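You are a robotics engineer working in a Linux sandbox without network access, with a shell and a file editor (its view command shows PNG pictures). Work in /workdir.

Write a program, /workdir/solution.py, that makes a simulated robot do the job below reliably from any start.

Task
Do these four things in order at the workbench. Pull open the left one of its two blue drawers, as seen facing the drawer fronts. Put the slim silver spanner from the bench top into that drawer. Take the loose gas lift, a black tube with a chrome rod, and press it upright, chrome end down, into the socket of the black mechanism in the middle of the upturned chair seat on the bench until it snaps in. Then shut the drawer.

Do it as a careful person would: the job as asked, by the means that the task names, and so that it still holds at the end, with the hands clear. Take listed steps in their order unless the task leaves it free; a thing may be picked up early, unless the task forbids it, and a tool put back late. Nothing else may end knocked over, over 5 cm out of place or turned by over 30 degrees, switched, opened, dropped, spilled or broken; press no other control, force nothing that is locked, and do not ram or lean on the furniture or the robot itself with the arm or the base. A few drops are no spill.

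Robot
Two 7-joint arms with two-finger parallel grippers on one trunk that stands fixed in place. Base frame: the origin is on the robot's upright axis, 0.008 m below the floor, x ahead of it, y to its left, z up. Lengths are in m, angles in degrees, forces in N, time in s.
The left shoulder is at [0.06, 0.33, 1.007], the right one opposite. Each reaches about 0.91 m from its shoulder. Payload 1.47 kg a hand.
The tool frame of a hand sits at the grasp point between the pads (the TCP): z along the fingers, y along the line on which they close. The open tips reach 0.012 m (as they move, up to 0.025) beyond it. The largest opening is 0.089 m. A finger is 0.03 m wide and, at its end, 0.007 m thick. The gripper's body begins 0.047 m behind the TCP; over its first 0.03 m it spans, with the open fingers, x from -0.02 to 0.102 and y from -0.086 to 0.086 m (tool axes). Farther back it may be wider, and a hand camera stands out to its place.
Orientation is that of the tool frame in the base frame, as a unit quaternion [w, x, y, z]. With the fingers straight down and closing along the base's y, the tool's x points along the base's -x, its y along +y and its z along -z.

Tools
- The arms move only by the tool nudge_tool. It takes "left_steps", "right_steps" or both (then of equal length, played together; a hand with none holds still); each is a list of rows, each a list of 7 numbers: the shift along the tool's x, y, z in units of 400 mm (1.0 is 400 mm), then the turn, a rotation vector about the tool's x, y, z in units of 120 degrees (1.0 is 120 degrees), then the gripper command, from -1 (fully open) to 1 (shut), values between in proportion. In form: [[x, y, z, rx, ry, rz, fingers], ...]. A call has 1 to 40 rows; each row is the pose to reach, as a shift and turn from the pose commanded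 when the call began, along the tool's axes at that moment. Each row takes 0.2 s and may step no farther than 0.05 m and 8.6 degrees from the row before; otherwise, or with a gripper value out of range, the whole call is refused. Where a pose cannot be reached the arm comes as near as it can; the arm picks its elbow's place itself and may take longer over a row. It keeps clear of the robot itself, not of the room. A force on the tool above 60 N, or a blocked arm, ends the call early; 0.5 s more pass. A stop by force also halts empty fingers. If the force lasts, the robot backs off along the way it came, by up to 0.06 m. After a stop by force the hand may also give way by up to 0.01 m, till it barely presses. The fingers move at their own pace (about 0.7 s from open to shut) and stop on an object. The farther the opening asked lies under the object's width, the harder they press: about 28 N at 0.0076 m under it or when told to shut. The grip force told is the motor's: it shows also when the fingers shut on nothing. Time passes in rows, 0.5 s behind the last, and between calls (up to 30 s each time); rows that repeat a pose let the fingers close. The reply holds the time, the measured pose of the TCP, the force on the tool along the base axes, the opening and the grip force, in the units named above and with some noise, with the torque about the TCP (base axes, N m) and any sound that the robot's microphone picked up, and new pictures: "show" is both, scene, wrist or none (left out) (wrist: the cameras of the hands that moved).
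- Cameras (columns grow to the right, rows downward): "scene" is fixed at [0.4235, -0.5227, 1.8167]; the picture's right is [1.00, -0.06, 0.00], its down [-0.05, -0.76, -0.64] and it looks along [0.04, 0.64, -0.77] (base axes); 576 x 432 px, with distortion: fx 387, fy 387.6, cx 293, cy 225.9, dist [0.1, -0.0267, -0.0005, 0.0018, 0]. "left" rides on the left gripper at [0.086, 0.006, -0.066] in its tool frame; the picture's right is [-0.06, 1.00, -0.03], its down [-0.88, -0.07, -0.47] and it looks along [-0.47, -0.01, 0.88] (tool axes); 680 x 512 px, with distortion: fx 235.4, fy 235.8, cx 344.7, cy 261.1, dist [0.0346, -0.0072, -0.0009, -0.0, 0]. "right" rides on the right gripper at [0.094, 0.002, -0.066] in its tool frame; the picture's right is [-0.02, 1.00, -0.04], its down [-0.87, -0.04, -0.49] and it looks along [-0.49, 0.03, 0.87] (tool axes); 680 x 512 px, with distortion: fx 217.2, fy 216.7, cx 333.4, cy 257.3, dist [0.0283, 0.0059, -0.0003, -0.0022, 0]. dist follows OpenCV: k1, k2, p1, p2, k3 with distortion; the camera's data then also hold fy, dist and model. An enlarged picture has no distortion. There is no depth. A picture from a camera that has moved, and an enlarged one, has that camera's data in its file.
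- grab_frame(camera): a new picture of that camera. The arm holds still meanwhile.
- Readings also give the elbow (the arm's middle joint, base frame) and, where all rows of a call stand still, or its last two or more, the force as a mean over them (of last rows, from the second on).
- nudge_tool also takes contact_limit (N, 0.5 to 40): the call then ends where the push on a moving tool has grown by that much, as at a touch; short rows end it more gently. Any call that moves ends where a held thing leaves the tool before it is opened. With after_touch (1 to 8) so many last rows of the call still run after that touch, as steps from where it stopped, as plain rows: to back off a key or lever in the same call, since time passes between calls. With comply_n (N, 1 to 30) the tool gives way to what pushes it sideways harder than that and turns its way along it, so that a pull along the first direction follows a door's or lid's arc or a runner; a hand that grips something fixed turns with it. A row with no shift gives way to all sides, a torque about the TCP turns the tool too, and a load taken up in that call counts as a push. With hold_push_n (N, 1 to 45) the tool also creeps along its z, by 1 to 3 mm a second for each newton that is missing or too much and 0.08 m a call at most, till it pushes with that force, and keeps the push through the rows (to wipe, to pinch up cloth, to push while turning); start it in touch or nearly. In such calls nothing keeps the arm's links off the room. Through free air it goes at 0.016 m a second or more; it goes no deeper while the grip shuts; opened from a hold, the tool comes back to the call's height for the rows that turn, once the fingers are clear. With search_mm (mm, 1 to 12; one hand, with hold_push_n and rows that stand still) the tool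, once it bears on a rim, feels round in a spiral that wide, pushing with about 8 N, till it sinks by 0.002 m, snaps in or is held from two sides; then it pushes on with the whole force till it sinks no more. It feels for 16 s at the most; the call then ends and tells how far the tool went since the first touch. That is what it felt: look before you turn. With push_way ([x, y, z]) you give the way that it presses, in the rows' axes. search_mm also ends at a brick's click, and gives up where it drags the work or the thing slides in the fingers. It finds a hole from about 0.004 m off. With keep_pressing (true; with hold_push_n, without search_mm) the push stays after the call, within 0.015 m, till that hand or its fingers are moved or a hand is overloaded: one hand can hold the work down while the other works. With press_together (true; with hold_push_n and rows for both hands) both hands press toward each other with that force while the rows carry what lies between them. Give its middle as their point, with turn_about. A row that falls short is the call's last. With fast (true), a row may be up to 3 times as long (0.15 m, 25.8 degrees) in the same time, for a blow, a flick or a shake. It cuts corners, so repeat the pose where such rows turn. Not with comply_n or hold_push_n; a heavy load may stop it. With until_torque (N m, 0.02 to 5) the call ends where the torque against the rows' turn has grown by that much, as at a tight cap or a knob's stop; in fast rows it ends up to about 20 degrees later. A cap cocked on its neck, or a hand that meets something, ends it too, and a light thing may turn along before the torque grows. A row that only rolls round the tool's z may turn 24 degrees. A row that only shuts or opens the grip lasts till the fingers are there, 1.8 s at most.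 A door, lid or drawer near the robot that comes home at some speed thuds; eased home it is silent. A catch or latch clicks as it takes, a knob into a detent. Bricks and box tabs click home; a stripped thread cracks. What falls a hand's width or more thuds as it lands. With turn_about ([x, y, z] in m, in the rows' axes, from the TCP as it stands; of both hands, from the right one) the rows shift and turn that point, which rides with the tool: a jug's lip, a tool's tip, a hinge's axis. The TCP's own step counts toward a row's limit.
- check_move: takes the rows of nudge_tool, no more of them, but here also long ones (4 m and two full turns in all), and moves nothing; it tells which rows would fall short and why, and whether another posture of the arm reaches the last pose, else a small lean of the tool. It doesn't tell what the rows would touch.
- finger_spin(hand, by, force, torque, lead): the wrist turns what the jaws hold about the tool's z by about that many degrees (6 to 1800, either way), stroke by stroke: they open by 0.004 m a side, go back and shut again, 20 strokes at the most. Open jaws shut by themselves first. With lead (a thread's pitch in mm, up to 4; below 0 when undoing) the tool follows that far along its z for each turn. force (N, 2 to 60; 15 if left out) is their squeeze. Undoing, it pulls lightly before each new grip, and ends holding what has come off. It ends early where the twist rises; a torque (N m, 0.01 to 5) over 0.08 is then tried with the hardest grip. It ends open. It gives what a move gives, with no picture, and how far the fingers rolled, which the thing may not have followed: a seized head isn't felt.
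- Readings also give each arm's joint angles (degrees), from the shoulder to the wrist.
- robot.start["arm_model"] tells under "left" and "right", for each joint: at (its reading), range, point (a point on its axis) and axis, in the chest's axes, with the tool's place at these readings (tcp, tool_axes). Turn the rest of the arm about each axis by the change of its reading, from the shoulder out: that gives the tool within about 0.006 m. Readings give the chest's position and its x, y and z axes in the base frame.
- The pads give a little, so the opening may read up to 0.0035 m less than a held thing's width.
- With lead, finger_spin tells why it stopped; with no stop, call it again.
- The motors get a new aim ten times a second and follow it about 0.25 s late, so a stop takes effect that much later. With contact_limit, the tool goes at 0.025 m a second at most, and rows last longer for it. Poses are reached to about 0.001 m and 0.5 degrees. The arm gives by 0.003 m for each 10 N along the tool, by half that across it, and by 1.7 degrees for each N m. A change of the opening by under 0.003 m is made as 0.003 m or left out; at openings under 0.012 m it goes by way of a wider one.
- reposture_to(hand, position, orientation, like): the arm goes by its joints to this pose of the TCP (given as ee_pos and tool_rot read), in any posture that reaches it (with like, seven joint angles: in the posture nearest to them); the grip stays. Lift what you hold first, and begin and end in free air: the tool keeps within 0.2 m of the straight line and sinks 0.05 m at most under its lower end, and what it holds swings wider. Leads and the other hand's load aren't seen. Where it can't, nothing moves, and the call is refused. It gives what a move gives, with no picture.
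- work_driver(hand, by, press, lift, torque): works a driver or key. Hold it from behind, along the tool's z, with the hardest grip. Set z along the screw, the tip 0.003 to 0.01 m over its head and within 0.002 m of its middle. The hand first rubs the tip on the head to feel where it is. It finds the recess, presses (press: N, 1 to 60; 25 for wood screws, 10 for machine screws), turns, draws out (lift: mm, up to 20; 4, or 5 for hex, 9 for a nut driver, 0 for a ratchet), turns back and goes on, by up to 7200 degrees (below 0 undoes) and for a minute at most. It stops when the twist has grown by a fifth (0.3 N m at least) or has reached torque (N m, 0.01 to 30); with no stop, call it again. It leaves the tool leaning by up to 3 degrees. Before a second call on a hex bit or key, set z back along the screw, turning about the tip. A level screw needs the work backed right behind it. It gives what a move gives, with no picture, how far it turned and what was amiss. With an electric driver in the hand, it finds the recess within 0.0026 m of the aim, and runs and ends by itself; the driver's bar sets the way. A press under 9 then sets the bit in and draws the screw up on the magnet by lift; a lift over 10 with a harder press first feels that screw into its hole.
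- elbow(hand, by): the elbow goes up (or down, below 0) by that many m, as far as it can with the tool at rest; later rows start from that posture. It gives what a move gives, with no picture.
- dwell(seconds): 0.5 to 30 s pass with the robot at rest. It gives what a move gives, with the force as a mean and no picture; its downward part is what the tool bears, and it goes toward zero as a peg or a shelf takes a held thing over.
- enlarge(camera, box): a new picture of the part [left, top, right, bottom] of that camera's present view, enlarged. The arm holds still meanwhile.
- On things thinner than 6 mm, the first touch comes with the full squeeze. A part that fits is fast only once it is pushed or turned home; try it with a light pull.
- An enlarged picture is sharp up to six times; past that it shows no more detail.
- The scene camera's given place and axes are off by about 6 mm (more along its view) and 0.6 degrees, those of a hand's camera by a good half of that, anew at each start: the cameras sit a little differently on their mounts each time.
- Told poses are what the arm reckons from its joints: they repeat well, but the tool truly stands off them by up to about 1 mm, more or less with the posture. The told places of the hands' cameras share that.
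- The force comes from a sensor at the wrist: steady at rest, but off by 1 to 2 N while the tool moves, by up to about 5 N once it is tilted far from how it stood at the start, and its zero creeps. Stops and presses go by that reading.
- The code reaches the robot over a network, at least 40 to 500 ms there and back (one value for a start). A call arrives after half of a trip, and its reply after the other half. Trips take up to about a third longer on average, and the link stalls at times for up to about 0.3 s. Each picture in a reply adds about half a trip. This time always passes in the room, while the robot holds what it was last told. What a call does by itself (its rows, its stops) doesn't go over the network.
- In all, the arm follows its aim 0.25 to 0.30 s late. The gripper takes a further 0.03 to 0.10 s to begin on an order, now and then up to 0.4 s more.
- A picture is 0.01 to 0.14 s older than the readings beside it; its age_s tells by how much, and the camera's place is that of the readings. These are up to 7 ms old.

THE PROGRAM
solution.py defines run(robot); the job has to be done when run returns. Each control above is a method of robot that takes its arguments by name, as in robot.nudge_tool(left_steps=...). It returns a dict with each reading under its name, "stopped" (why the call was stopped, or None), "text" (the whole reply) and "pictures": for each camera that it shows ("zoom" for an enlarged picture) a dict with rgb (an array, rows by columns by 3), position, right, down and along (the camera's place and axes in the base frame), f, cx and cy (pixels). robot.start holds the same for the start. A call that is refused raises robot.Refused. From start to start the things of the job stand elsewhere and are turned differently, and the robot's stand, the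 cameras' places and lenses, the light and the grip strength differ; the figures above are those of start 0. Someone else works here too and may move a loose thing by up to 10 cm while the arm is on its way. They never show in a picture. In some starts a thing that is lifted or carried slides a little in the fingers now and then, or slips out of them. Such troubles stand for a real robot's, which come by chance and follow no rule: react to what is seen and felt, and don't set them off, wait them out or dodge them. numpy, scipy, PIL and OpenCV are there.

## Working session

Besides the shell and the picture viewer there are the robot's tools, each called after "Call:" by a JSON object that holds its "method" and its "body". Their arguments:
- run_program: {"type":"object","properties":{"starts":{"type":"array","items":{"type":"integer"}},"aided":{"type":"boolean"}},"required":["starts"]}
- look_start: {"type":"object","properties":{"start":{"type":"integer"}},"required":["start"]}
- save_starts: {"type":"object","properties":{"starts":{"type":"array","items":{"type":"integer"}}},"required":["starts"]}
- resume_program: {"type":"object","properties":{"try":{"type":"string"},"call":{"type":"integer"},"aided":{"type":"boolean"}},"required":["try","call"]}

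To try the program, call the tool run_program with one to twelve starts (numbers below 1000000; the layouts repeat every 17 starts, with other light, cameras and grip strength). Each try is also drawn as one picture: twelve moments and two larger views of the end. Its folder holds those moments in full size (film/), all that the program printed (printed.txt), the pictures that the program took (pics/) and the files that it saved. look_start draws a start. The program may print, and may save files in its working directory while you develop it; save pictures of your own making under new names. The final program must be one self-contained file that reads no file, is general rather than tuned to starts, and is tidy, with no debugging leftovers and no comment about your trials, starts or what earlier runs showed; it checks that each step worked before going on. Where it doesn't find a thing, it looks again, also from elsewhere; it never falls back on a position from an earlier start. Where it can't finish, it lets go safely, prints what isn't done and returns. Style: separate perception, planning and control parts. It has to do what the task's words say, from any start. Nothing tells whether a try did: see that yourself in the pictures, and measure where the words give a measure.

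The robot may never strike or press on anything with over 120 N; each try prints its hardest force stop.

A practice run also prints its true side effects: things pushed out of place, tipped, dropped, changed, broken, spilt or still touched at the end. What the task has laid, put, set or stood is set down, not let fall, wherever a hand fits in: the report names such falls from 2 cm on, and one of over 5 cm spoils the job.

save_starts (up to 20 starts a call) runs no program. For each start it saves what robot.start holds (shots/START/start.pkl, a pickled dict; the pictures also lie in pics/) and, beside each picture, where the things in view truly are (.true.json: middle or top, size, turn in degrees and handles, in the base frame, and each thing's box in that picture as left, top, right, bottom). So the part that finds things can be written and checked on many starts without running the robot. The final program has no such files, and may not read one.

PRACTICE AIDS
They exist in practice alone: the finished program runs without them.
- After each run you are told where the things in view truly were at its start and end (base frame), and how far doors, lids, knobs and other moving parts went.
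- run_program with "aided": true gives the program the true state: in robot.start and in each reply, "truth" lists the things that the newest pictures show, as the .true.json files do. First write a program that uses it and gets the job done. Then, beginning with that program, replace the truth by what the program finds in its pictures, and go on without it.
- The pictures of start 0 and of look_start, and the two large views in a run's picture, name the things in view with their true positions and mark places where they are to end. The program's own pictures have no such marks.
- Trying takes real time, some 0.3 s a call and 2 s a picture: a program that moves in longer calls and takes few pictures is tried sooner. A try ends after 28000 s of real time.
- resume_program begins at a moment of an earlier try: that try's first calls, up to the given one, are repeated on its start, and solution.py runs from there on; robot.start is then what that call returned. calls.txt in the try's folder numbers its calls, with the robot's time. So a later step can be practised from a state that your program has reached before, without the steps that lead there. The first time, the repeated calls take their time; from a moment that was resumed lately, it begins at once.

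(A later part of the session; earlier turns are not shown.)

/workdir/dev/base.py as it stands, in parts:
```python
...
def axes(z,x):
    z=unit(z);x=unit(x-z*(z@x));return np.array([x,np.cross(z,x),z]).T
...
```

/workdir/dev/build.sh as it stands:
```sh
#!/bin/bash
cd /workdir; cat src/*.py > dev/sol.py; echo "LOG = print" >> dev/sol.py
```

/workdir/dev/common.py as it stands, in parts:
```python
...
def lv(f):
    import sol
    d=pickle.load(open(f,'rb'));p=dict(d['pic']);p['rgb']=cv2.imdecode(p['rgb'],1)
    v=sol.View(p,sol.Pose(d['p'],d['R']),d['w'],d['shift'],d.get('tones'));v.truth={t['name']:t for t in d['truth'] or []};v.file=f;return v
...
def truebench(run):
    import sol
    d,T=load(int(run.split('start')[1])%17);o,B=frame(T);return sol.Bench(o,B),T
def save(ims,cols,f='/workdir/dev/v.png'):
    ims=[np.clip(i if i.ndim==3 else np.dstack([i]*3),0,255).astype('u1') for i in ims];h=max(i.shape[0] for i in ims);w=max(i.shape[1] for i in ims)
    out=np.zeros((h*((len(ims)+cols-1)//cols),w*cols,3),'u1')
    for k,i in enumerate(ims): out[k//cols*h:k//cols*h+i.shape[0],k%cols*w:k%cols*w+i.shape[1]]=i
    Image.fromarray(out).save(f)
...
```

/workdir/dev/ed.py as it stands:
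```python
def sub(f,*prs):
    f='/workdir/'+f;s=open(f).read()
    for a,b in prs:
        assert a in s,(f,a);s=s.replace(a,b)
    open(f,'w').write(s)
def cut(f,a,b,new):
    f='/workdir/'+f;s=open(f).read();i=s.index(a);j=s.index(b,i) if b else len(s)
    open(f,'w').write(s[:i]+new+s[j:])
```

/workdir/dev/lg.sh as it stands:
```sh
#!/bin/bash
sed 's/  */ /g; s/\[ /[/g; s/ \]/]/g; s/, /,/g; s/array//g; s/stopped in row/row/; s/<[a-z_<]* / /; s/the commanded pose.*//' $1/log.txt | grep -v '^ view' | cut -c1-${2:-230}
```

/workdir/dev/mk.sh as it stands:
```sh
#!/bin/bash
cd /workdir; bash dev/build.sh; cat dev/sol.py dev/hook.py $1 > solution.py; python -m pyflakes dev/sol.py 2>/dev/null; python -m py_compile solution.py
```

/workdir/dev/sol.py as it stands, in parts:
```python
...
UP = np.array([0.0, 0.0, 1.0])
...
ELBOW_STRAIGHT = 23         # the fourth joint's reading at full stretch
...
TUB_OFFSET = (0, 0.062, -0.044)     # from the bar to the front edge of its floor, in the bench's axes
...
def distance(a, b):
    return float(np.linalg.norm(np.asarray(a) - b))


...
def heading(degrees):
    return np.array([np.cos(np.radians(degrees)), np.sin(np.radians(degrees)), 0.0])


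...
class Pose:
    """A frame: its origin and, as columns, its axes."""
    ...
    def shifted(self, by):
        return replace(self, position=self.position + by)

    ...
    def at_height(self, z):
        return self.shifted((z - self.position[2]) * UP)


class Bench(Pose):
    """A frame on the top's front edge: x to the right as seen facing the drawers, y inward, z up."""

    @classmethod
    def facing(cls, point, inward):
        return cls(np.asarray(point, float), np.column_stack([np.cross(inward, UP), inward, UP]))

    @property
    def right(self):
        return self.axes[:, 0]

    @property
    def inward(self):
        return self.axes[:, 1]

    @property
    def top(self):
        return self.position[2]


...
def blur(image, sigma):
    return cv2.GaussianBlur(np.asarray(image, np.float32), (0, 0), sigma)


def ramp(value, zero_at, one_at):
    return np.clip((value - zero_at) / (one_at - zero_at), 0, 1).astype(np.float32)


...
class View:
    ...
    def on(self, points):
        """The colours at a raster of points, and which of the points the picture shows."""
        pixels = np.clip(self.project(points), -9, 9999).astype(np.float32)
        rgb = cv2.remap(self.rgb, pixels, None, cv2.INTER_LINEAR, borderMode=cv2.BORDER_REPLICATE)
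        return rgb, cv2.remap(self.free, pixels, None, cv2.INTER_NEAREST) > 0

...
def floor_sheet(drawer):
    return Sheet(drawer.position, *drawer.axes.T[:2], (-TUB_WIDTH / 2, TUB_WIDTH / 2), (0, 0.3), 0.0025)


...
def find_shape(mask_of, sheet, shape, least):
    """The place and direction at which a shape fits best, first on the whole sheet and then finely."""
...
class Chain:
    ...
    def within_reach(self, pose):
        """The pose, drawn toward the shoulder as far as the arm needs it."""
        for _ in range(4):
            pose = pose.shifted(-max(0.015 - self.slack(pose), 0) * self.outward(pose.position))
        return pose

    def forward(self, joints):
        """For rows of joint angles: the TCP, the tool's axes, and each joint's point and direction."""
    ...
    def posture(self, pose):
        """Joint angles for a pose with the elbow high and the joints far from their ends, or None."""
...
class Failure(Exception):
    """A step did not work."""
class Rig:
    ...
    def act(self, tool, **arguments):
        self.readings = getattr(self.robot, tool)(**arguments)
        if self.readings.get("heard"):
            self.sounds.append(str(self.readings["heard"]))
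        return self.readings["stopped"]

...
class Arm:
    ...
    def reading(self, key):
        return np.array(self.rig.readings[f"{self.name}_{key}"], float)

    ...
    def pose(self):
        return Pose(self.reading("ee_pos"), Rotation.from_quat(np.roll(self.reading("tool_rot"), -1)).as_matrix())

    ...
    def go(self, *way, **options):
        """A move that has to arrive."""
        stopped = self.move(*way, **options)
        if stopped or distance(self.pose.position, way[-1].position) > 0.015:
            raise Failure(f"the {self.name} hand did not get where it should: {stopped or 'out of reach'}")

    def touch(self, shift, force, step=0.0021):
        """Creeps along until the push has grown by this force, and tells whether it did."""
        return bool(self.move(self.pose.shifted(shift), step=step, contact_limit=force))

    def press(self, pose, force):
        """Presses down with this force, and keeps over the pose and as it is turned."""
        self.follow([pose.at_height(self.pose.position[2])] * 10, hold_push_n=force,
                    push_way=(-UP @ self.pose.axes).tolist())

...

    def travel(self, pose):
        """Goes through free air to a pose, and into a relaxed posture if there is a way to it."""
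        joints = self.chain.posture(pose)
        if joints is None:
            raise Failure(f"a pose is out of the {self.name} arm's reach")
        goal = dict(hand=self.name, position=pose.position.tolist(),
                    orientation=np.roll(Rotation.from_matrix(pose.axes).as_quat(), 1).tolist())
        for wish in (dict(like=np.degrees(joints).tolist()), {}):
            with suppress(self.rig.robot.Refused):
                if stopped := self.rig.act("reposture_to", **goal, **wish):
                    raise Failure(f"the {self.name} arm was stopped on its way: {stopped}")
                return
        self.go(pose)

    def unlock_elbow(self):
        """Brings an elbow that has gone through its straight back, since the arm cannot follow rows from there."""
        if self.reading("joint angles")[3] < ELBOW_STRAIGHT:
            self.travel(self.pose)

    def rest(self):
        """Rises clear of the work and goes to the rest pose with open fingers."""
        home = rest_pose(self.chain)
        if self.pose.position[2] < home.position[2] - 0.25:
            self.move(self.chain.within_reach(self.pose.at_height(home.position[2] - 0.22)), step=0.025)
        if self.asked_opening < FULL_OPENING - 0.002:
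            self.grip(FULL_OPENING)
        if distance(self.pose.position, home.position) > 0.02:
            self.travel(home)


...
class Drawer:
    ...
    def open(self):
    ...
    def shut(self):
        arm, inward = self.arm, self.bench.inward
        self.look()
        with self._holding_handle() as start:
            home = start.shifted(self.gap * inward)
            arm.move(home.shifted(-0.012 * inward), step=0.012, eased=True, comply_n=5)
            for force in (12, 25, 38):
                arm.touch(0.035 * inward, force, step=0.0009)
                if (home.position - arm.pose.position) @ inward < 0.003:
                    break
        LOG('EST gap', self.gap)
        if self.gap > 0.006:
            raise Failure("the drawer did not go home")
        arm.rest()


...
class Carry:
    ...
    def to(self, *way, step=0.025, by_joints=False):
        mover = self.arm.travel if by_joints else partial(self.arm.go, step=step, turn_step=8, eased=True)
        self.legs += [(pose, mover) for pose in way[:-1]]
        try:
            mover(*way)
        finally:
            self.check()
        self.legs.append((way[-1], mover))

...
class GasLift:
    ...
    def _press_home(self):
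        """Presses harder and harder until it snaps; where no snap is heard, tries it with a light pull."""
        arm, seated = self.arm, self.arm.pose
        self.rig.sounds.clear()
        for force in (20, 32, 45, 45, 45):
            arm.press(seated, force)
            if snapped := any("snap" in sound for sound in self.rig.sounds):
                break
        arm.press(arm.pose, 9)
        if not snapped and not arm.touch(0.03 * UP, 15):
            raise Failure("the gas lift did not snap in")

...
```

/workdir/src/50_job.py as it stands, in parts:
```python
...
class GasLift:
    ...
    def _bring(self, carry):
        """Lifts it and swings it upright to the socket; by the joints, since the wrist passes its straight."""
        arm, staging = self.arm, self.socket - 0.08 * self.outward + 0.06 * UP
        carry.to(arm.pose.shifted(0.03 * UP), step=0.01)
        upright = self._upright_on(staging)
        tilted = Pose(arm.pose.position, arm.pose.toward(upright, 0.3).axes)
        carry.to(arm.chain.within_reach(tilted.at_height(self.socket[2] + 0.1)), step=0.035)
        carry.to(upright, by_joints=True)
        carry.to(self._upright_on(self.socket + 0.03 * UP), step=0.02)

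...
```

```bash
cd /workdir && for r in 50 48 59 53; do echo $r; bash dev/lg.sh runs/018_start$r 200 | grep -B8 'EST gap' | sed 's/q \[[^]]*\]//; s/T \[[^]]*\]//; s/(left hand).*//' | grep -vE ' go l'; done; grep -h 'EST gap' runs/01[78]*/log.txt | cut -c9-16 | tr '\n' ' '; grep -c REFUSED runs/018*/log.txt
```

```text
50
194.3 _holding_handle l nud [0.4306,-0.1086,0.6402] F [-1.3,1.0,-1.5]  w 0.034 0  
195.6 grip l nud [0.4304,-0.1084,0.6408] F [-0.6,3.1,0.7]  w 0.0116 28  
202.1 shut l nud [0.5839,0.0578,0.6409] F [-4.7,-1.2,2.4]  w 0.0116 28  
209.2 touch l nud [0.596,0.0708,0.6405] F [-1.2,1.6,-0.6]  w 0.0116 28  row 32 
210.5 grip l nud [0.596,0.0706,0.6404] F [-1.5,1.0,-1.6]  w 0.0343 0  
211.8 _holding_handle l nud [0.5783,0.0485,0.6681] F [-1.3,1.5,-1.5]  w 0.0343 0  
EST gap -0.000633077043011863
48
230.4 _holding_handle l nud [0.4458,-0.1649,0.64] F [0.2,0.0,0.4]  w 0.0337 0  
231.6 grip l nud [0.4461,-0.1642,0.6398] F [0.0,2.3,3.1]  w 0.0116 24  
238.1 shut l nud [0.6066,-0.0025,0.6399] F [-3.7,0.1,1.7]  w 0.0116 24  
244.6 touch l nud [0.6182,0.0093,0.6396] F [-2.0,1.0,2.4]  w 0.0116 24  row 30 
245.6 grip l nud [0.6183,0.0092,0.6387] F [-0.2,-0.1,0.1]  w 0.0343 0  
246.8 _holding_handle l nud [0.5945,-0.0072,0.6669] F [-0.1,0.4,0.3]  w 0.0343 0  
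EST gap -0.0004242605755495205
59
247.9 _holding_handle l nud [0.4345,-0.07,0.6402] F [-2.1,0.0,1.1]  w 0.0344 0  
249.2 grip l nud [0.4353,-0.0691,0.6417] F [-0.6,1.2,3.4]  w 0.0116 28  
255.3 shut l nud [0.558,0.0795,0.6412] F [-17.1,-13.7,4.2]  w 0.0116 27  
263.8 touch l nud [0.5797,0.1061,0.6413] F [-15.4,-15.9,2.4]  w 0.0116 28  
265.8 grip l nud [0.5796,0.1061,0.6411] F [-1.8,-0.1,1.0]  w 0.0344 0  
267.3 _holding_handle l nud [0.5782,0.1005,0.6709] F [-2.2,0.2,1.0]  w 0.0344 0  
EST gap 0.000295161131676208
53
202.1 _holding_handle l nud [0.386,-0.091,0.6449] F [-0.5,0.2,0.6]  w 0.0341 0  
203.4 grip l nud [0.3866,-0.0909,0.6454] F [1.1,0.3,2.3]  w 0.0117 28  
210.0 shut l nud [0.5589,0.0547,0.6456] F [-4.2,-1.6,5.2]  w 0.0117 28  
216.6 touch l nud [0.5722,0.0657,0.6454] F [2.1,-2.1,0.8]  w 0.0117 27  row 30 
217.7 grip l nud [0.5716,0.0677,0.6454] F [-0.5,0.0,0.4]  w 0.0343 0  
219.1 _holding_handle l nud [0.5565,0.0417,0.6727] F [-0.7,0.0,0.5]  w 0.0343 0  
EST gap -0.00029371803488414526
-0.00067 8.900286 0.000281 0.000281 -0.00085 6.285522 -0.00042 -0.00063 -0.00029 0.000295 -0.00053 runs/018_start46/log.txt:0
runs/018_start48/log.txt:0
runs/018_start50/log.txt:1
runs/018_start53/log.txt:2
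runs/018_start59/log.txt:1
runs/018_start61/log.txt:0
```

```bash
cd /workdir && for r in 50 53; do bash dev/lg.sh runs/018_start$r 200 | grep -B1 -A2 REFUSED | sed 's/T \[[^]]*\]//'; echo; done; for r in runs/01[678]*; do bash dev/lg.sh $r | grep -E '^[0-9.]+ open ' | head -1 | sed 's/.*F \[//; s/\].*//' | awk -F, '{printf "%.0f ", sqrt($1*$1+$2*$2)}'; done; grep -h 'gap score' runs/01[78]*/log.txt | awk '{printf "%.3f ", $4}'
```

```text
137.8 go l nud [0.6884,0.2854,1.1126] F [-0.3,-0.4,-10.5]  w 0.0496 28 q [4,9,1,93,-3,50,-20] 
REFUSED travel reposture_to it found no way there; nothing moved
141.7 travel l rep [0.7293,0.6727,1.2623] F [-2.5,2.9,-12.0]  w 0.0496 28 q [4,26,-36,71,142,4,-127] 
 tube end 0.0005 0.95 0.5 0.65

145.0 go l nud [0.6888,0.2498,1.1203] F [0.0,-0.3,-9.5]  w 0.0497 27 q [6,9,2,91,-2,52,-24] 
REFUSED travel reposture_to it found no way there; nothing moved
REFUSED travel reposture_to it found no way there; nothing moved
149.7 go l nud [0.7758,0.6382,1.2725] F [-0.4,-0.5,-9.1]  w 0.0497 27 q [-34,30,24,78,32,-20,-42] 
 tube end -0.0005 0.8 0.54 0.71

12 13 6 6 12 7 19 3 13 12 9 18 4 5 18 4 5 4 20 18 0.230 0.230 0.230 0.229 0.230 0.235 0.235 0.235 0.235 0.241 0.241 0.241 0.241 0.241 0.228 0.228 0.228 0.228 0.228 0.243 0.243 0.243 0.243 0.241 0.241 0.241 0.241 0.241 0.228 0.228 0.228 0.245 0.245 0.244 0.245 0.242 0.242 0.242 0.242 0.242 0.242 0.224 0.224 0.224 0.224 0.231 0.232 0.232 
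```

```bash
cd /workdir && cat dev/t20.py; for r in runs/01[78]*; do bash dev/lg.sh $r | grep -v REFUSED| grep -vE '^ ' | grep -B1 -E 'travel l .* w 0.04[89]' | head -2 | sed 's/.* q //' | tr '\n' ' '; echo; done
```

```text
from common import *
import sol
from sol import *
for s in range(17):
    d,T=load(s);o,B=frame(T);b=Bench(o,B)
    ch=Chain(d['arm_model']['left'],Pose(np.array(d['chest position']),np.array(d['chest axes']).T))
    lift=Bar(b.to_base([-.075,.21,.025]),b.right);g=next(x for x in lift_grasps(lift) if ch.slack(x)>.012);held=lift.seen_from(g)
    S=b.to_base([-.282,.597,.27]);out=ch.outward(S)
    end=upright_pose(held,S-.08*out+.06*UP,out)
    over=g.at_height(b.top+.3);twist=Rotation.from_matrix(g.axes.T@end.axes).as_rotvec()
    mid=Pose(over.position,g.axes@Rotation.from_rotvec(.3*twist).as_matrix())
    qa,qb=ch.posture(mid),ch.posture(end)
    t,a,P,_=ch.forward(np.linspace(qa,qb,9))
    tips=b.to_local(t+a@(held.point-ROD_LENGTH*held.along))
    print(s,round(ch.slack(mid),3),np.degrees(qa).round().astype(int),np.degrees(qb).round().astype(int),*[(x*100).round().astype(int) for x in tips[[0,2,4,6,7]]])

[5,6,7,97,-5,49,-19]  [119,-36,-109,89,40,-35,-70]  
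[-3,2,-1,99,-1,50,-26]  [-6,29,-52,83,-44,-26,64]  
[15,20,1,77,-4,55,-18]  [-13,25,-3,73,3,13,-2]  
[10,17,4,82,-7,54,-13]  [10,36,-60,81,-42,-30,72]  

[15,20,1,77,-4,55,-18]  [7,34,-46,76,-46,-25,68]  
[9,17,4,82,-7,53,-13]  [9,36,-59,81,-43,-30,71]  
[4,9,1,93,-3,50,-20]  [4,26,-36,71,142,4,-127]  

[0,4,4,99,-5,50,-17]  [-61,19,32,77,-151,3,142]  
[-3,-9,0,111,-4,50,-21]  [13,35,-85,94,-48,-38,81]  
```

```bash
cd /workdir/dev && python - <<'E'
from ed import *
cut('src/40_arm.py','    def travel(','    def rest(','''    def travel(self, pose):
        """Goes through free air to a pose, and into a relaxed posture if there is a way to it."""
        joints = self.chain.posture(pose)
        if joints is None:
            raise Failure(f"a pose is out of the {self.name} arm's reach")
        self.swing(pose, np.degrees(joints))

    def swing(self, pose, like=None):
        """Goes by the joints to a pose, in the posture nearest to the given one or else to the present one."""
        goal = dict(hand=self.name, position=pose.position.tolist(),
                    orientation=np.roll(Rotation.from_matrix(pose.axes).as_quat(), 1).tolist())
        for wish in (dict(like=(self.joints if like is None else like).tolist()), {}):
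            with suppress(self.rig.robot.Refused):
                if stopped := self.rig.act("reposture_to", **goal, **wish):
                    raise Failure(f"the {self.name} arm was stopped on its way: {stopped}")
                return
        self.go(pose, eased=True)

    def unlock_elbow(self):
        """Brings back an elbow that has gone through its straight; the arm cannot follow rows from there."""
        joints = self.joints
        if joints[3] < ELBOW_STRAIGHT:
            joints[3] = ELBOW_STRAIGHT + 40
            self.swing(self.pose, joints)

''')
sub('src/40_arm.py',('''    @property
    def force(self):
        return self.reading("force")
''','''    @property
    def joints(self):
        return self.reading("joint angles")
'''))
sub('src/50_job.py',('mover = self.arm.travel if','mover = self.arm.swing if'),
('''            for force in (12, 25, 38):
                arm.touch(0.035 * inward, force, step=0.0009)
                if (home.position - arm.pose.position) @ inward < 0.003:
''','''            for force in (12, 12, 25, 38):
                met = arm.touch(0.035 * inward, force, step=0.0009)
                if met and (home.position - arm.pose.position) @ inward < 0.003:
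'''),
('''        for force in (20, 32, 45, 45, 45):
            arm.press(seated, force)
            if snapped := any("snap" in sound for sound in self.rig.sounds):
                break
''','''        for force in (20, 33, 37, 41, 45, 45):
            arm.press(seated, force)
            snapped = any("snap" in sound for sound in self.rig.sounds)
            if snapped or distance(arm.pose.position, seated.position) > 0.012:     # or the fingers slide
                break
'''))
E
bash build.sh; grep -n '\.force' sol.py; python - <<'E'
s=open('t20.py').read()
s=s.replace("qa,qb=ch.posture(mid),ch.posture(end)","""mid=ch.within_reach(mid.at_height(S[2]+.1))
    def near(p,q0):
        def res(q):
            t,a,_,_=ch.forward(q[None]);return np.r_[t[0]-p.position,.3*Rotation.from_matrix(p.axes@a[0].T).as_rotvec(),1e-3*(q-q0)]
        return least_squares(res,q0).x
    qa=near(mid,np.radians([5,6,0,95,0,50,-20]));qb=near(end,qa)""")
open('t20.py','w').write(s)
E
python t20.py | sed 's/  */ /g'
```

```text
0 0.09 [ 11 14 3 84 -5 54 -19] [-19 23 2 87 2 -20 -2] [-23 17 28] [-21 25 27] [-21 35 27] [-25 44 29] [-27 48 31]
1 0.096 [ 4 12 -2 86 -3 54 -20] [-30 22 1 88 1 -20 -1] [-23 17 28] [-21 26 27] [-22 35 27] [-25 44 29] [-27 48 31]
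2 0.101 [ 7 12 1 88 -2 52 -24] [-25 28 4 82 5 -19 -6] [-23 17 28] [-21 25 27] [-21 35 28] [-24 44 30] [-27 48 31]
3 0.078 [ 12 17 3 80 -5 56 -18] [-19 24 2 85 2 -19 -3] [-23 17 28] [-21 26 27] [-21 35 27] [-25 44 29] [-28 48 31]
4 0.088 [ 7 15 0 84 -4 53 -18] [-25 23 -1 89 0 -22 1] [-23 17 28] [-21 26 27] [-22 35 27] [-25 44 29] [-28 48 31]
5 0.121 [ 4 8 -2 94 -4 50 -18] [-29 19 -4 96 -3 -24 4] [-23 17 28] [-21 26 27] [-22 35 27] [-25 44 29] [-28 48 31]
6 0.113 [ 7 9 2 92 -2 50 -24] [-24 26 4 84 4 -21 -5] [-23 17 28] [-21 25 27] [-21 35 28] [-24 44 30] [-27 48 31]
7 0.121 [ 10 8 3 94 -5 50 -18] [-20 19 -2 96 -1 -25 2] [-23 17 28] [-21 25 27] [-21 35 27] [-25 44 29] [-27 48 31]
8 0.129 [ 4 6 -1 97 -4 50 -18] [-27 16 -6 99 -3 -25 5] [-23 17 28] [-21 26 27] [-22 35 27] [-25 44 29] [-28 48 31]
9 0.133 [ 1 4 -4 98 -2 50 -25] [-35 21 1 90 1 -21 -1] [-23 17 28] [-21 25 27] [-21 35 28] [-24 44 30] [-27 48 31]
10 0.17 [ 1 -7 -3 108 -5 50 -21] [-29 11 -10 104 -5 -25 6] [-23 16 28] [-21 25 27] [-21 35 28] [-24 44 30] [-27 48 31]
11 0.176 [ 3 -6 -3 110 -1 48 -29] [-31 19 1 94 1 -23 -1] [-23 16 29] [-21 25 28] [-21 34 28] [-24 44 30] [-26 48 31]
12 0.061 [ 15 22 3 73 -6 57 -16] [-16 26 1 84 1 -20 -1] [-23 17 28] [-21 26 27] [-22 35 27] [-25 44 29] [-28 49 31]
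13 0.127 [ 5 5 -1 96 -3 51 -21] [-29 19 -1 93 -1 -23 1] [-23 17 28] [-21 25 27] [-21 35 27] [-25 44 30] [-27 48 31]
14 0.07 [ 11 21 1 77 -5 55 -15] [-21 23 -1 89 -1 -22 2] [-23 17 28] [-21 26 27] [-22 35 27] [-25 45 29] [-28 49 31]
15 0.144 [ 1 2 -3 101 -2 49 -25] [-34 21 0 92 0 -23 0] [-23 16 28] [-21 25 27] [-21 35 28] [-24 44 30] [-27 48 31]
16 0.106 [ 7 11 0 89 -4 51 -18] [-26 21 -2 93 -1 -23 2] [-23 17 28] [-21 26 27] [-22 35 27] [-25 44 29] [-28 48 31]
```

```bash
cd /workdir && sed -i 's/tilted.at_height(self.socket\[2\] + 0.1)/tilted.at_height(self.socket[2] + 0.12)/' src/50_job.py && bash dev/mk.sh
```

```text
(no output)
```

Call:
{"method": "run_program", "body": {"starts": [52,55,57,62,64,66,70,71,80,82], "aided": true}}

```text
start 52: the program ran to its end; ended at 245 s after 108 calls; force stops 0; side effects: none; picture: runs/020_start52/film.png
truly, at the start (base frame, m): tool drawer middle [0.742, 0.269, 0.634], slid to 0.0 (shut 0.0, open 0.36); spanner middle [0.712, 0.157, 0.763], turned 64.0 degrees; tilt mechanism middle [0.792, 0.741, 0.994], turned -41.0 degrees
truly, at the end (base frame, m): tool drawer middle [0.742, 0.269, 0.634], slid to 0.0 (shut 0.0, open 0.36); spanner middle [0.718, 0.243, 0.609], turned 140.0 degrees; tilt mechanism middle [0.791, 0.741, 0.994], turned -41.0 degrees; left-hand loop armrest middle [0.571, 0.608, 0.885], turned -41.0 degrees
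truly, parts that move: tool drawer slides from 0 (shut) to 360 (open) mm: 0 at the start, 0 to 246.4 on the way, 0 at the end; gas lift tube of the bench seat slides from -100 (shut) to 0 (open) mm: -0 at the start, -0 to -0 on the way, -0 at the end; third swivel hood of the base turns from 0 (shut) to 360 (open) degrees: 0 at the start, 0 to 0 on the way, 0 at the end; tension knob of the bench seat turns from 0 (shut) to 1440 (open) degrees: 360 at the start, 360 to 360 on the way, 360 at the end; turntable turns from 0 (shut) to 360 (open) degrees: -0 at the start, -0 to -0 on the way, -0 at the end; height lever of the bench seat turns from 0 (shut) to 7 (open) degrees: -0 at the start, -0 to -0 on the way, -0 at the end; driver bit turns from 0 (shut) to 360 (open) degrees: -0 at the start, -0 to -0 on the way, -0 at the end
!! 136.6 go<to<_bring stopped in row 11 (left hand): the held thing left the tool; the commanded pose is now the {'heard': 'thud'}
Trouble in pressing the gas lift into the seat: it is not in the fingers.
All four steps are done.

start 55: the program ran to its end; ended at 254 s after 108 calls; force stops 0; side effects: none; picture: runs/020_start55/film.png
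truly, at the start (base frame, m): tool drawer middle [0.753, 0.218, 0.622], slid to 0.0 (shut 0.0, open 0.36); spanner middle [0.731, 0.108, 0.751], turned 36.0 degrees; tilt mechanism middle [0.823, 0.688, 0.982], turned -43.0 degrees
truly, at the end (base frame, m): tool drawer middle [0.753, 0.218, 0.622], slid to 0.0 (shut 0.0, open 0.36); spanner middle [0.72, 0.207, 0.597], turned -42.0 degrees; tilt mechanism middle [0.823, 0.688, 0.982], turned -43.0 degrees; left-hand loop armrest middle [0.598, 0.565, 0.873], turned -43.0 degrees
truly, parts that move: tool drawer slides from 0 (shut) to 360 (open) mm: 0 at the start, 0 to 242.7 on the way, 0 at the end; gas lift tube of the bench seat slides from -100 (shut) to 0 (open) mm: -0 at the start, -0 to -0 on the way, -0 at the end; third swivel hood of the base turns from 0 (shut) to 360 (open) degrees: 0 at the start, 0 to 0 on the way, 0 at the end; third twin wheel of the base turns from 0 (shut) to 360 (open) degrees: 0 at the start, 0 to 0 on the way, 0 at the end; tension knob of the bench seat turns from 0 (shut) to 1440 (open) degrees: 360 at the start, 360 to 360 on the way, 360 at the end; turntable turns from 0 (shut) to 360 (open) degrees: -0 at the start, -0 to -0 on the way, 0 at the end; height lever of the bench seat turns from 0 (shut) to 7 (open) degrees: -0 at the start, -0 to -0 on the way, -0 at the end; driver bit turns from 0 (shut) to 360 (open) degrees: -0 at the start, -0 to -0 on the way, -0 at the end
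!! 140.7 go<to<_bring stopped in row 13 (left hand): the held thing left the tool; the commanded pose is now the {'heard': 'thud'}
Trouble in pressing the gas lift into the seat: it is not in the fingers.
!! 194.2 press<_press_home<fit stopped in row 10 (left hand): the arm was blocked; the commanded pose is now the measured {'heard': 'snap'}
!! 241.8 touch<shut stopped in row 31 (left hand): the force on the tool changed by as much as was asked; the  {'heard': 'thud'}
All four steps are done.

start 57: the program ran to its end; ended at 234 s after 96 calls; force stops 0; side effects: none; picture: runs/020_start57/film.png
truly, at the start (base frame, m): tool drawer middle [0.718, 0.194, 0.62], slid to 0.0 (shut 0.0, open 0.36); spanner middle [0.68, 0.075, 0.749], turned 25.0 degrees; tilt mechanism middle [0.855, 0.648, 0.98], turned -51.0 degrees
truly, at the end (base frame, m): tool drawer middle [0.718, 0.194, 0.62], slid to 0.0 (shut 0.0, open 0.36); spanner middle [0.758, 0.085, 0.595], turned 120.0 degrees; tilt mechanism middle [0.855, 0.648, 0.98], turned -51.0 degrees; left-hand loop armrest middle [0.614, 0.559, 0.871], turned -51.0 degrees
truly, parts that move: tool drawer slides from 0 (shut) to 360 (open) mm: 0 at the start, 0 to 237.1 on the way, 0 at the end; gas lift tube of the bench seat slides from -100 (shut) to 0 (open) mm: -0 at the start, -0 to -0 on the way, -0 at the end; tension knob of the bench seat turns from 0 (shut) to 1440 (open) degrees: 360 at the start, 360 to 360 on the way, 360 at the end; turntable turns from 0 (shut) to 360 (open) degrees: -0 at the start, -0 to -0 on the way, -0 at the end; height lever of the bench seat turns from 0 (shut) to 7 (open) degrees: -0 at the start, -0 to -0 on the way, -0 at the end
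All four steps are done.

start 62: the program ran to its end; ended at 271 s after 116 calls; force stops 0; side effects: none; picture: runs/020_start62/film.png
truly, at the start (base frame, m): tool drawer middle [0.648, 0.284, 0.625], slid to 0.0 (shut 0.0, open 0.36); spanner middle [0.607, 0.181, 0.755], turned 47.0 degrees; tilt mechanism middle [0.769, 0.743, 0.985], turned -49.0 degrees; long screw middle [0.472, 0.769, 0.961], turned -27.0 degrees; left-hand loop armrest middle [0.532, 0.646, 0.876], turned -49.0 degrees; short screw middle [0.639, 0.77, 0.959], turned -165.0 degrees
truly, at the end (base frame, m): tool drawer middle [0.648, 0.284, 0.625], slid to 0.0 (shut 0.0, open 0.36); spanner middle [0.594, 0.277, 0.601], turned 131.0 degrees; tilt mechanism middle [0.769, 0.743, 0.985], turned -49.0 degrees; left-hand loop armrest middle [0.532, 0.645, 0.876], turned -49.0 degrees
truly, parts that move: tool drawer slides from 0 (shut) to 360 (open) mm: 0 at the start, 0 to 226.2 on the way, 0 at the end; gas lift tube of the bench seat slides from -100 (shut) to 0 (open) mm: -0 at the start, -0 to -0 on the way, -0 at the end; third swivel hood of the base turns from 0 (shut) to 360 (open) degrees: 0 at the start, 0 to 0 on the way, 0 at the end; tension knob of the bench seat turns from 0 (shut) to 1440 (open) degrees: 360 at the start, 360 to 360 on the way, 360 at the end; turntable turns from 0 (shut) to 360 (open) degrees: -0 at the start, -0 to 0.1 on the way, 0.1 at the end; height lever of the bench seat turns from 0 (shut) to 7 (open) degrees: -0 at the start, -0 to -0 on the way, -0 at the end; driver bit turns from 0 (shut) to 360 (open) degrees: -0 at the start, -0 to -0 on the way, -0 at the end
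Trouble in putting the spanner into it: the spanner is not seen in the drawer.
All four steps are done.

start 64: the program ran to its end; ended at 212 s after 95 calls; force stops 0; side effects: none; picture: runs/020_start64/film.png
truly, at the start (base frame, m): tool drawer middle [0.708, 0.258, 0.627], slid to 0.0 (shut 0.0, open 0.36); spanner middle [0.692, 0.14, 0.756], turned 58.0 degrees; tilt mechanism middle [0.783, 0.727, 0.987], turned -44.0 degrees
truly, at the end (base frame, m): tool drawer middle [0.708, 0.258, 0.627], slid to 0.0 (shut 0.0, open 0.36); spanner middle [0.726, 0.166, 0.602], turned -54.0 degrees; tilt mechanism middle [0.783, 0.727, 0.987], turned -44.0 degrees; left-hand loop armrest middle [0.556, 0.606, 0.878], turned -44.0 degrees
truly, parts that move: tool drawer slides from 0 (shut) to 360 (open) mm: 0 at the start, 0 to 242.6 on the way, 0 at the end; gas lift tube of the bench seat slides from -100 (shut) to 0 (open) mm: -0 at the start, -0 to -0 on the way, -0 at the end; third swivel hood of the base turns from 0 (shut) to 360 (open) degrees: -0 at the start, -0 to -0 on the way, -0 at the end; third twin wheel of the base turns from 0 (shut) to 360 (open) degrees: -0 at the start, -0 to -0 on the way, -0 at the end; tension knob of the bench seat turns from 0 (shut) to 1440 (open) degrees: 360 at the start, 360 to 360 on the way, 360 at the end; turntable turns from 0 (shut) to 360 (open) degrees: -0 at the start, -0 to -0 on the way, -0 at the end; height lever of the bench seat turns from 0 (shut) to 7 (open) degrees: -0 at the start, -0 to -0 on the way, -0 at the end; driver bit turns from 0 (shut) to 360 (open) degrees: -0 at the start, -0 to -0 on the way, -0 at the end
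All four steps are done.

start 66: the program ran to its end; ended at 213 s after 95 calls; force stops 0; side effects: none; picture: runs/020_start66/film.png
truly, at the start (base frame, m): tool drawer middle [0.694, 0.319, 0.622], slid to 0.0 (shut 0.0, open 0.36); spanner middle [0.67, 0.209, 0.751], turned 44.0 degrees; tilt mechanism middle [0.754, 0.789, 0.982], turned -42.0 degrees; left-hand loop armrest middle [0.531, 0.662, 0.873], turned -42.0 degrees
truly, at the end (base frame, m): tool drawer middle [0.694, 0.319, 0.622], slid to 0.0 (shut 0.0, open 0.36); spanner middle [0.649, 0.268, 0.597], turned -51.0 degrees; tilt mechanism middle [0.754, 0.79, 0.982], turned -42.0 degrees; left-hand loop armrest middle [0.531, 0.662, 0.873], turned -42.0 degrees
truly, parts that move: tool drawer slides from 0 (shut) to 360 (open) mm: 0 at the start, 0 to 228.9 on the way, 0 at the end; gas lift tube of the bench seat slides from -100 (shut) to 0 (open) mm: -0 at the start, -0 to -0 on the way, -0 at the end; third swivel hood of the base turns from 0 (shut) to 360 (open) degrees: -0 at the start, -0 to -0 on the way, -0 at the end; tension knob of the bench seat turns from 0 (shut) to 1440 (open) degrees: 360 at the start, 360 to 360 on the way, 360 at the end; turntable turns from 0 (shut) to 360 (open) degrees: -0 at the start, -0 to -0 on the way, -0 at the end; height lever of the bench seat turns from 0 (shut) to 7 (open) degrees: -0 at the start, -0 to -0 on the way, -0 at the end; driver bit turns from 0 (shut) to 360 (open) degrees: -0 at the start, -0 to -0 on the way, -0 at the end; direction switch slides from 0 (shut) to 14 (open) mm: 0 at the start, 0 to 0 on the way, 0 at the end
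!! 199.3 touch<shut  {'heard': 'thud'}
All four steps are done.

start 70: the program ran to its end; ended at 239 s after 96 calls; force stops 0; side effects: none; picture: runs/020_start70/film.png
truly, at the start (base frame, m): tool drawer middle [0.733, 0.205, 0.624], slid to 0.0 (shut 0.0, open 0.36); spanner middle [0.695, 0.084, 0.753], turned 43.0 degrees; tilt mechanism middle [0.857, 0.664, 0.984], turned -50.0 degrees
truly, at the end (base frame, m): tool drawer middle [0.733, 0.205, 0.624], slid to 0.0 (shut 0.0, open 0.36); spanner middle [0.707, 0.151, 0.599], turned -49.0 degrees; tilt mechanism middle [0.857, 0.663, 0.984], turned -50.0 degrees; left-hand loop armrest middle [0.619, 0.569, 0.875], turned -50.0 degrees
truly, parts that move: tool drawer slides from 0 (shut) to 360 (open) mm: 0 at the start, 0 to 240 on the way, 0 at the end; gas lift tube of the bench seat slides from -100 (shut) to 0 (open) mm: -0 at the start, -0 to -0 on the way, -0 at the end; third swivel hood of the base turns from 0 (shut) to 360 (open) degrees: -0 at the start, -0 to -0 on the way, -0 at the end; third twin wheel of the base turns from 0 (shut) to 360 (open) degrees: 0 at the start, 0 to 0 on the way, 0 at the end; tension knob of the bench seat turns from 0 (shut) to 1440 (open) degrees: 360 at the start, 360 to 360 on the way, 360 at the end; turntable turns from 0 (shut) to 360 (open) degrees: -0 at the start, -0.2 to -0 on the way, -0.2 at the end; height lever of the bench seat turns from 0 (shut) to 7 (open) degrees: -0 at the start, -0 to -0 on the way, -0 at the end; driver bit turns from 0 (shut) to 360 (open) degrees: -0 at the start, -0 to -0 on the way, -0 at the end
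All four steps are done.

start 71: the program ran to its end; ended at 246 s after 95 calls; force stops 0; side effects: none; picture: runs/020_start71/film.png
truly, at the start (base frame, m): tool drawer middle [0.739, 0.132, 0.634], slid to 0.0 (shut 0.0, open 0.36); spanner middle [0.694, 0.024, 0.763], turned 35.0 degrees; tilt mechanism middle [0.871, 0.588, 0.994], turned -51.0 degrees
truly, at the end (base frame, m): tool drawer middle [0.739, 0.132, 0.634], slid to 0.0 (shut 0.0, open 0.36); spanner middle [0.697, 0.109, 0.609], turned -50.0 degrees; tilt mechanism middle [0.87, 0.588, 0.994], turned -51.0 degrees; left-hand loop armrest middle [0.63, 0.498, 0.885], turned -51.0 degrees
truly, parts that move: tool drawer slides from 0 (shut) to 360 (open) mm: 0 at the start, 0 to 238.5 on the way, 0 at the end; gas lift tube of the bench seat slides from -100 (shut) to 0 (open) mm: -0 at the start, -0 to -0 on the way, -0 at the end; third swivel hood of the base turns from 0 (shut) to 360 (open) degrees: 0 at the start, 0 to 0 on the way, 0 at the end; third twin wheel of the base turns from 0 (shut) to 360 (open) degrees: 0 at the start, 0 to 0 on the way, 0 at the end; tension knob of the bench seat turns from 0 (shut) to 1440 (open) degrees: 360 at the start, 360 to 360 on the way, 360 at the end; turntable turns from 0 (shut) to 360 (open) degrees: -0 at the start, -0.2 to -0 on the way, -0.2 at the end; height lever of the bench seat turns from 0 (shut) to 7 (open) degrees: -0 at the start, -0 to -0 on the way, -0 at the end; driver bit turns from 0 (shut) to 360 (open) degrees: -0 at the start, -0 to -0 on the way, -0 at the end
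All four steps are done.

start 80: the program ran to its end; ended at 258 s after 116 calls; force stops 0; side effects: none; picture: runs/020_start80/film.png
truly, at the start (base frame, m): tool drawer middle [0.755, 0.095, 0.624], slid to 0.0 (shut 0.0, open 0.36); spanner middle [0.717, -0.019, 0.753], turned 46.0 degrees; tilt mechanism middle [0.889, 0.55, 0.984], turned -51.0 degrees
truly, at the end (base frame, m): tool drawer middle [0.755, 0.095, 0.624], slid to 0.0 (shut 0.0, open 0.36); spanner middle [0.775, -0.007, 0.599], turned 140.0 degrees; tilt mechanism middle [0.889, 0.55, 0.984], turned -51.0 degrees; left-hand loop armrest middle [0.649, 0.46, 0.875], turned -51.0 degrees
truly, parts that move: tool drawer slides from 0 (shut) to 360 (open) mm: 0 at the start, 0 to 239.4 on the way, 0 at the end; gas lift tube of the bench seat slides from -100 (shut) to 0 (open) mm: -0 at the start, -0 to -0 on the way, -0 at the end; tension knob of the bench seat turns from 0 (shut) to 1440 (open) degrees: 360 at the start, 360 to 360 on the way, 360 at the end; height lever of the bench seat turns from 0 (shut) to 7 (open) degrees: -0 at the start, -0 to -0 on the way, -0 at the end; driver bit turns from 0 (shut) to 360 (open) degrees: -0 at the start, -0 to -0 on the way, -0 at the end
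!! 71.0 go<to<_lay stopped in row 4 (right hand): the held thing left the tool; the commanded pose is now the {}
Trouble in putting the spanner into it: it is not in the fingers.
!! 71.9 rest stopped in row 2 (right hand): the held thing left the tool; the commanded pose is now the {}
All four steps are done.

start 82: the program ran to its end; ended at 253 s after 98 calls; force stops 0; side effects: none; picture: runs/020_start82/film.png
truly, at the start (base frame, m): tool drawer middle [0.767, 0.161, 0.618], slid to 0.0 (shut 0.0, open 0.36); spanner middle [0.733, 0.051, 0.747], turned 58.0 degrees; tilt mechanism middle [0.85, 0.629, 0.978], turned -45.0 degrees
truly, at the end (base frame, m): tool drawer middle [0.767, 0.161, 0.618], slid to 0.0 (shut 0.0, open 0.36); spanner middle [0.679, 0.189, 0.593], turned -44.0 degrees; tilt mechanism middle [0.85, 0.629, 0.978], turned -45.0 degrees; left-hand loop armrest middle [0.621, 0.512, 0.869], turned -45.0 degrees
truly, parts that move: tool drawer slides from 0 (shut) to 360 (open) mm: 0 at the start, 0 to 241.7 on the way, 0 at the end; gas lift tube of the bench seat slides from -100 (shut) to 0 (open) mm: -0 at the start, -0 to -0 on the way, -0 at the end; tension knob of the bench seat turns from 0 (shut) to 1440 (open) degrees: 360 at the start, 360 to 360 on the way, 360 at the end; height lever of the bench seat turns from 0 (shut) to 7 (open) degrees: -0 at the start, -0 to -0 on the way, -0 at the end; driver bit turns from 0 (shut) to 360 (open) degrees: -0 at the start, -0 to -0 on the way, -0 at the end; direction switch slides from 0 (shut) to 14 (open) mm: 0 at the start, 0 to 0 on the way, 0 at the end
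All four steps are done.
```

```bash
cd /workdir && grep -H 'shape 0.4 ' runs/0{18,20}*/log.txt | awk '{printf "%s %s | ", substr($1,15,2), $4}'; cd dev; cat > t21.py <<'E'
from common import *
import sol,sys
from sol import *
r='/workdir/runs/020_start62'
fs=sorted(glob.glob(r+'/v*_l_open.pkl')+glob.glob(r+'/v*into_drawer*.pkl'))
save([lv(f).rgb[:330] for f in fs],2)
E
python t21.py
```

```text
46 0.85 | 48 0.19 | 48 0.81 | 50 0.63 | 53 0.78 | 59 0.24 | 59 0.87 | 61 0.89 | 52 0.57 | 55 0.58 | 57 0.87 | 62 0.32 | 62 0.49 | 62 0.49 | 64 0.86 | 66 0.68 | 70 0.67 | 71 0.53 | 80 0.16 | 80 0.88 | 82 0.85 | 
```

View /workdir/dev/v.png

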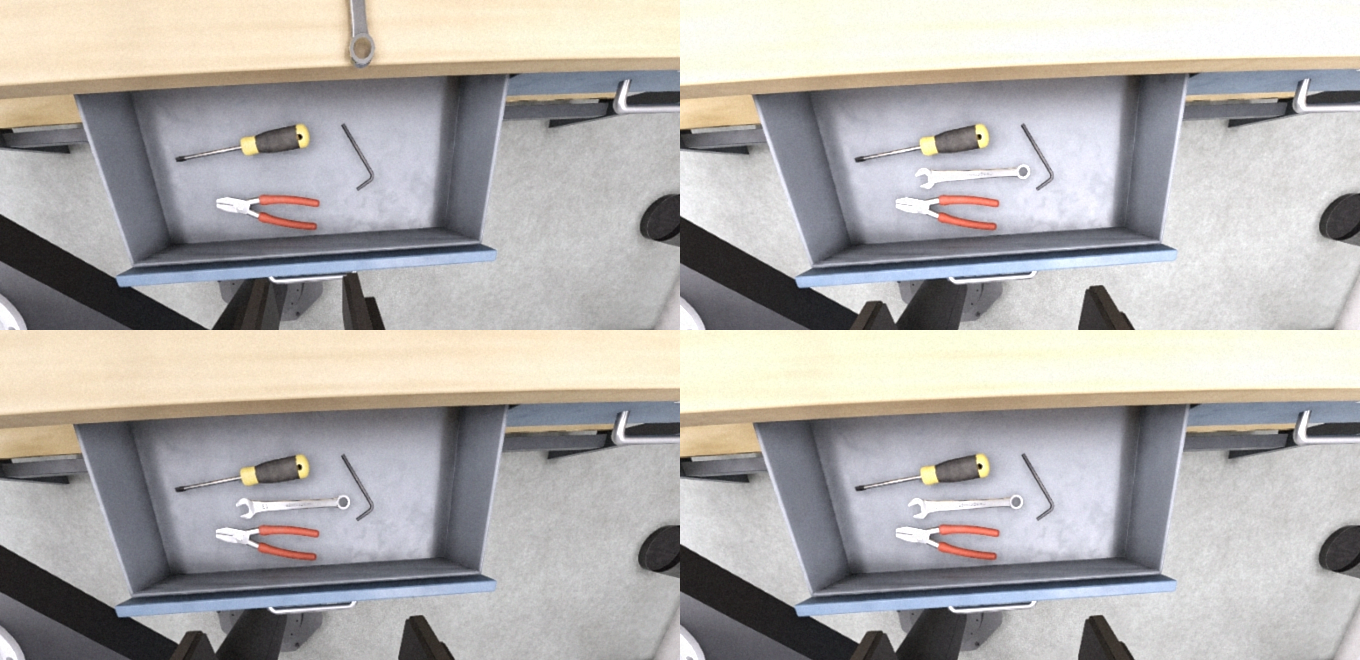

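```bash
cd /workdir/dev && cat > t26.py <<'E'
from common import *
import sol,sys
from sol import *
from multiprocessing import Pool
def v2(lo,hi,shape,tol=.004):
  def f(view,before,drawer):
    def changed(sheet):
        now, then = (np.log(blur(each.on(sheet.points)[0], 0.001/sheet.cell) + 8) for each in (view, before))
        now -= blur(now - then, 0.025 / sheet.cell)
        window = np.ones((round(tol / sheet.cell) | 1,) * 2)
        beyond = np.maximum(now - cv2.dilate(then, window), cv2.erode(then, window) - now).max(-1)
        return ramp(cv2.dilate(beyond, window), lo, hi)
    return find_shape(changed, floor_sheet(drawer.shifted(0.003 * UP)), shape, 0.)
  return f
S2=[(-0.07, 0, 0.009, 0.016, 0.022), (0, 0.07, 0.009, 0.016, 0.022)]
def one(r):
    sc=[];sol.LOG=lambda *a:sc.append(float(a[2]))
    b,T=truebench(r);out=[]
    bef=glob.glob(r+'/v*_l_open.pkl')
    if not bef: return ''
    bef=lv(bef[0]);h=np.array(bef.truth['tool drawer']['handles'][0]);fl=Pose(h+b.axes@TUB_OFFSET,b.axes)
    for f in sorted(glob.glob(r+'/v*into_drawer*.pkl')):
        v=lv(f);t=v.truth.get('spanner');inn=t and t['centre'][2]<.7
        o=r[-2:]+(' IN ' if inn else ' no ')
        for fn in (find_spanner_in_drawer,v2(.03,.09,S2),v2(.05,.12,S2)):
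            x=fn(v,bef,fl);o+=' %.2f'%sc[-1]
            if inn and x:
                d=heading(t['yaw']);e=x.point-t['centre'];o+='(%.0f %.0f)'%(e@d*1e3,e@np.cross(UP,d)*1e3)
        out.append(o)
    return ' | '.join(out)
rs=sorted(sum([glob.glob('/workdir/runs/'+a) for a in sys.argv[1:]],[]))
with Pool(2) as p:
    for o in p.imap(one,rs): print(o)
E
OMP_NUM_THREADS=1 python t26.py '01[78]_*' '020*'
```

```text
37 no  0.02 0.01 0.01 | 37 IN  0.73(-13 0) 0.89(-18 1) 0.97(-16 0) | 37 IN  0.68(-9 1) 0.93(-20 1) 0.98(-17 1)
41 no  0.01 0.02 0.00 | 41 IN  0.84(-5 -1) 0.28(-38 -3) 0.57(-25 -2)
43 no  0.02 0.06 0.03 | 43 no  0.17 0.28 0.27 | 43 IN  0.77(1 -2) 0.77(-27 -2) 0.93(-22 -2)
46 no  0.01 0.02 0.00 | 46 no  0.11 0.30 0.25 | 46 IN  0.94(-25 1) 0.61(-31 3) 0.88(-18 2)
48 no  0.08 0.15 0.06 | 48 IN  0.73(-9 -4) 0.70(-19 -4) 0.91(-17 -4)
50 no  0.03 0.06 0.04 | 50 no  0.09 0.16 0.08 | 50 no  0.08 0.09 0.04 | 50 no  0.11 0.21 0.11
46 IN  0.87(2 -2) 0.72(-29 -3) 0.89(-15 -3)
48 no  0.19 0.31 0.28 | 48 IN  0.82(-12 -2) 0.68(-10 -5) 0.91(-17 -4)
50 IN  0.63(3 1) 0.96(-11 -1) 0.98(-11 -0)
53 IN  0.77(-6 -0) 0.80(-16 -1) 0.95(-13 -1)
59 no  0.24 0.11 0.42 | 59 IN  0.87(-11 -1) 0.83(-20 -3) 0.92(-18 -1)
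61 IN  0.90(-7 -2) 0.81(-13 -0) 0.92(-11 -0)
52 IN  0.58(-10 1) 0.87(-20 1) 0.93(-18 1)
55 IN  0.58(-20 -2) 0.85(0 -1) 0.93(-5 -1)
57 IN  0.88(-7 -3) 0.77(-18 0) 0.92(-14 -1)
62 IN  0.32 0.96(-20 -1) 0.96(-17 -2) | 62 IN  0.50(-17 -1) 0.91(-28 -1) 0.94(-21 -2) | 62 IN  0.48(-15 -0) 0.96(-22 -1) 0.98(-21 -2)
64 IN  0.86(-9 -3) 0.78(-28 -4) 0.94(-27 -4)
66 IN  0.68(-9 -1) 0.79(-24 -2) 0.93(-16 -1)
70 IN  0.67(-14 -2) 0.93(-21 -3) 0.98(-19 -2)
71 IN  0.53(-11 2) 0.89(-20 1) 0.95(-19 1)
80 no  0.16 0.33 0.26 | 80 IN  0.89(-5 -1) 0.55(-11 0) 0.84(-23 1)
82 IN  0.86(-10 -2) 0.68(-16 -4) 0.92(-16 -4)
```

```bash
cd /workdir/dev && python - <<'E'
s=open('t26.py').read()
s=s.replace("return ramp(cv2.dilate(beyond, window), lo, hi)","return ramp(cv2.dilate(beyond, window) / max(np.percentile(beyond, 99.5), 0.2), lo, hi)")
s=s.replace("(find_spanner_in_drawer,v2(.03,.09,S2),v2(.05,.12,S2))","(v2(.25,.5,S2),v2(.25,.5,S3))")
s=s.replace("def one","S3=[(-0.085, 0, 0.007, 0.018, 0.024), (0, 0.085, 0.007, 0.018, 0.024)]\ndef one")
open('t26.py','w').write(s)
E
OMP_NUM_THREADS=1 python t26.py '01[78]_*' '020*' | tr '\n' ';'
```

```text
37 no  0.01 0.01 | 37 IN  0.96(-12 0) 0.93(-1 1) | 37 IN  0.94(-8 2) 0.91(-3 2);41 no  0.00 0.00 | 41 IN  0.92(-21 -1) 1.00(-8 -0);43 no  0.03 0.03 | 43 no  0.23 0.20 | 43 IN  0.93(-12 -2) 0.96(-4 -2);46 no  0.01 0.01 | 46 no  0.28 0.25 | 46 IN  0.92(-27 2) 0.98(-11 1);48 no  0.08 0.07 | 48 IN  0.83(-11 -4) 0.87(-4 -2);50 no  0.04 0.03 | 50 no  0.11 0.06 | 50 no  0.06 0.06 | 50 no  0.15 0.11;46 IN  0.93(-9 -1) 0.96(-3 -2);48 no  0.16 0.08 | 48 IN  0.91(-16 -3) 0.94(-4 -3);50 IN  0.97(-7 1) 0.97(-11 1);53 IN  0.97(-10 1) 0.93(-1 1);59 no  0.51 0.55 | 59 IN  0.90(-12 0) 0.95(-3 -1);61 IN  0.92(-11 -1) 0.99(1 -2);52 IN  0.78(-13 -0) 0.77(-1 2);55 IN  0.93(-14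 -1) 0.93(-7 -1);57 IN  0.91(-13 -2) 0.95(-1 -2);62 IN  0.98(-17 -2) 0.95(-2 -1) | 62 IN  0.92(-20 -2) 0.90(-6 -0) | 62 IN  0.99(-21 -2) 0.97(-7 -2);64 IN  0.92(-15 -3) 0.94(-9 -3);66 IN  0.94(-13 -0) 0.94(-1 -0);70 IN  0.96(-13 -1) 0.92(-6 -0);71 IN  0.86(-16 1) 0.86(-5 2);80 no  0.24 0.23 | 80 IN  0.91(-24 -0) 0.97(-8 -1);82 IN  0.94(-13 -3) 0.97(-3 -2);
```

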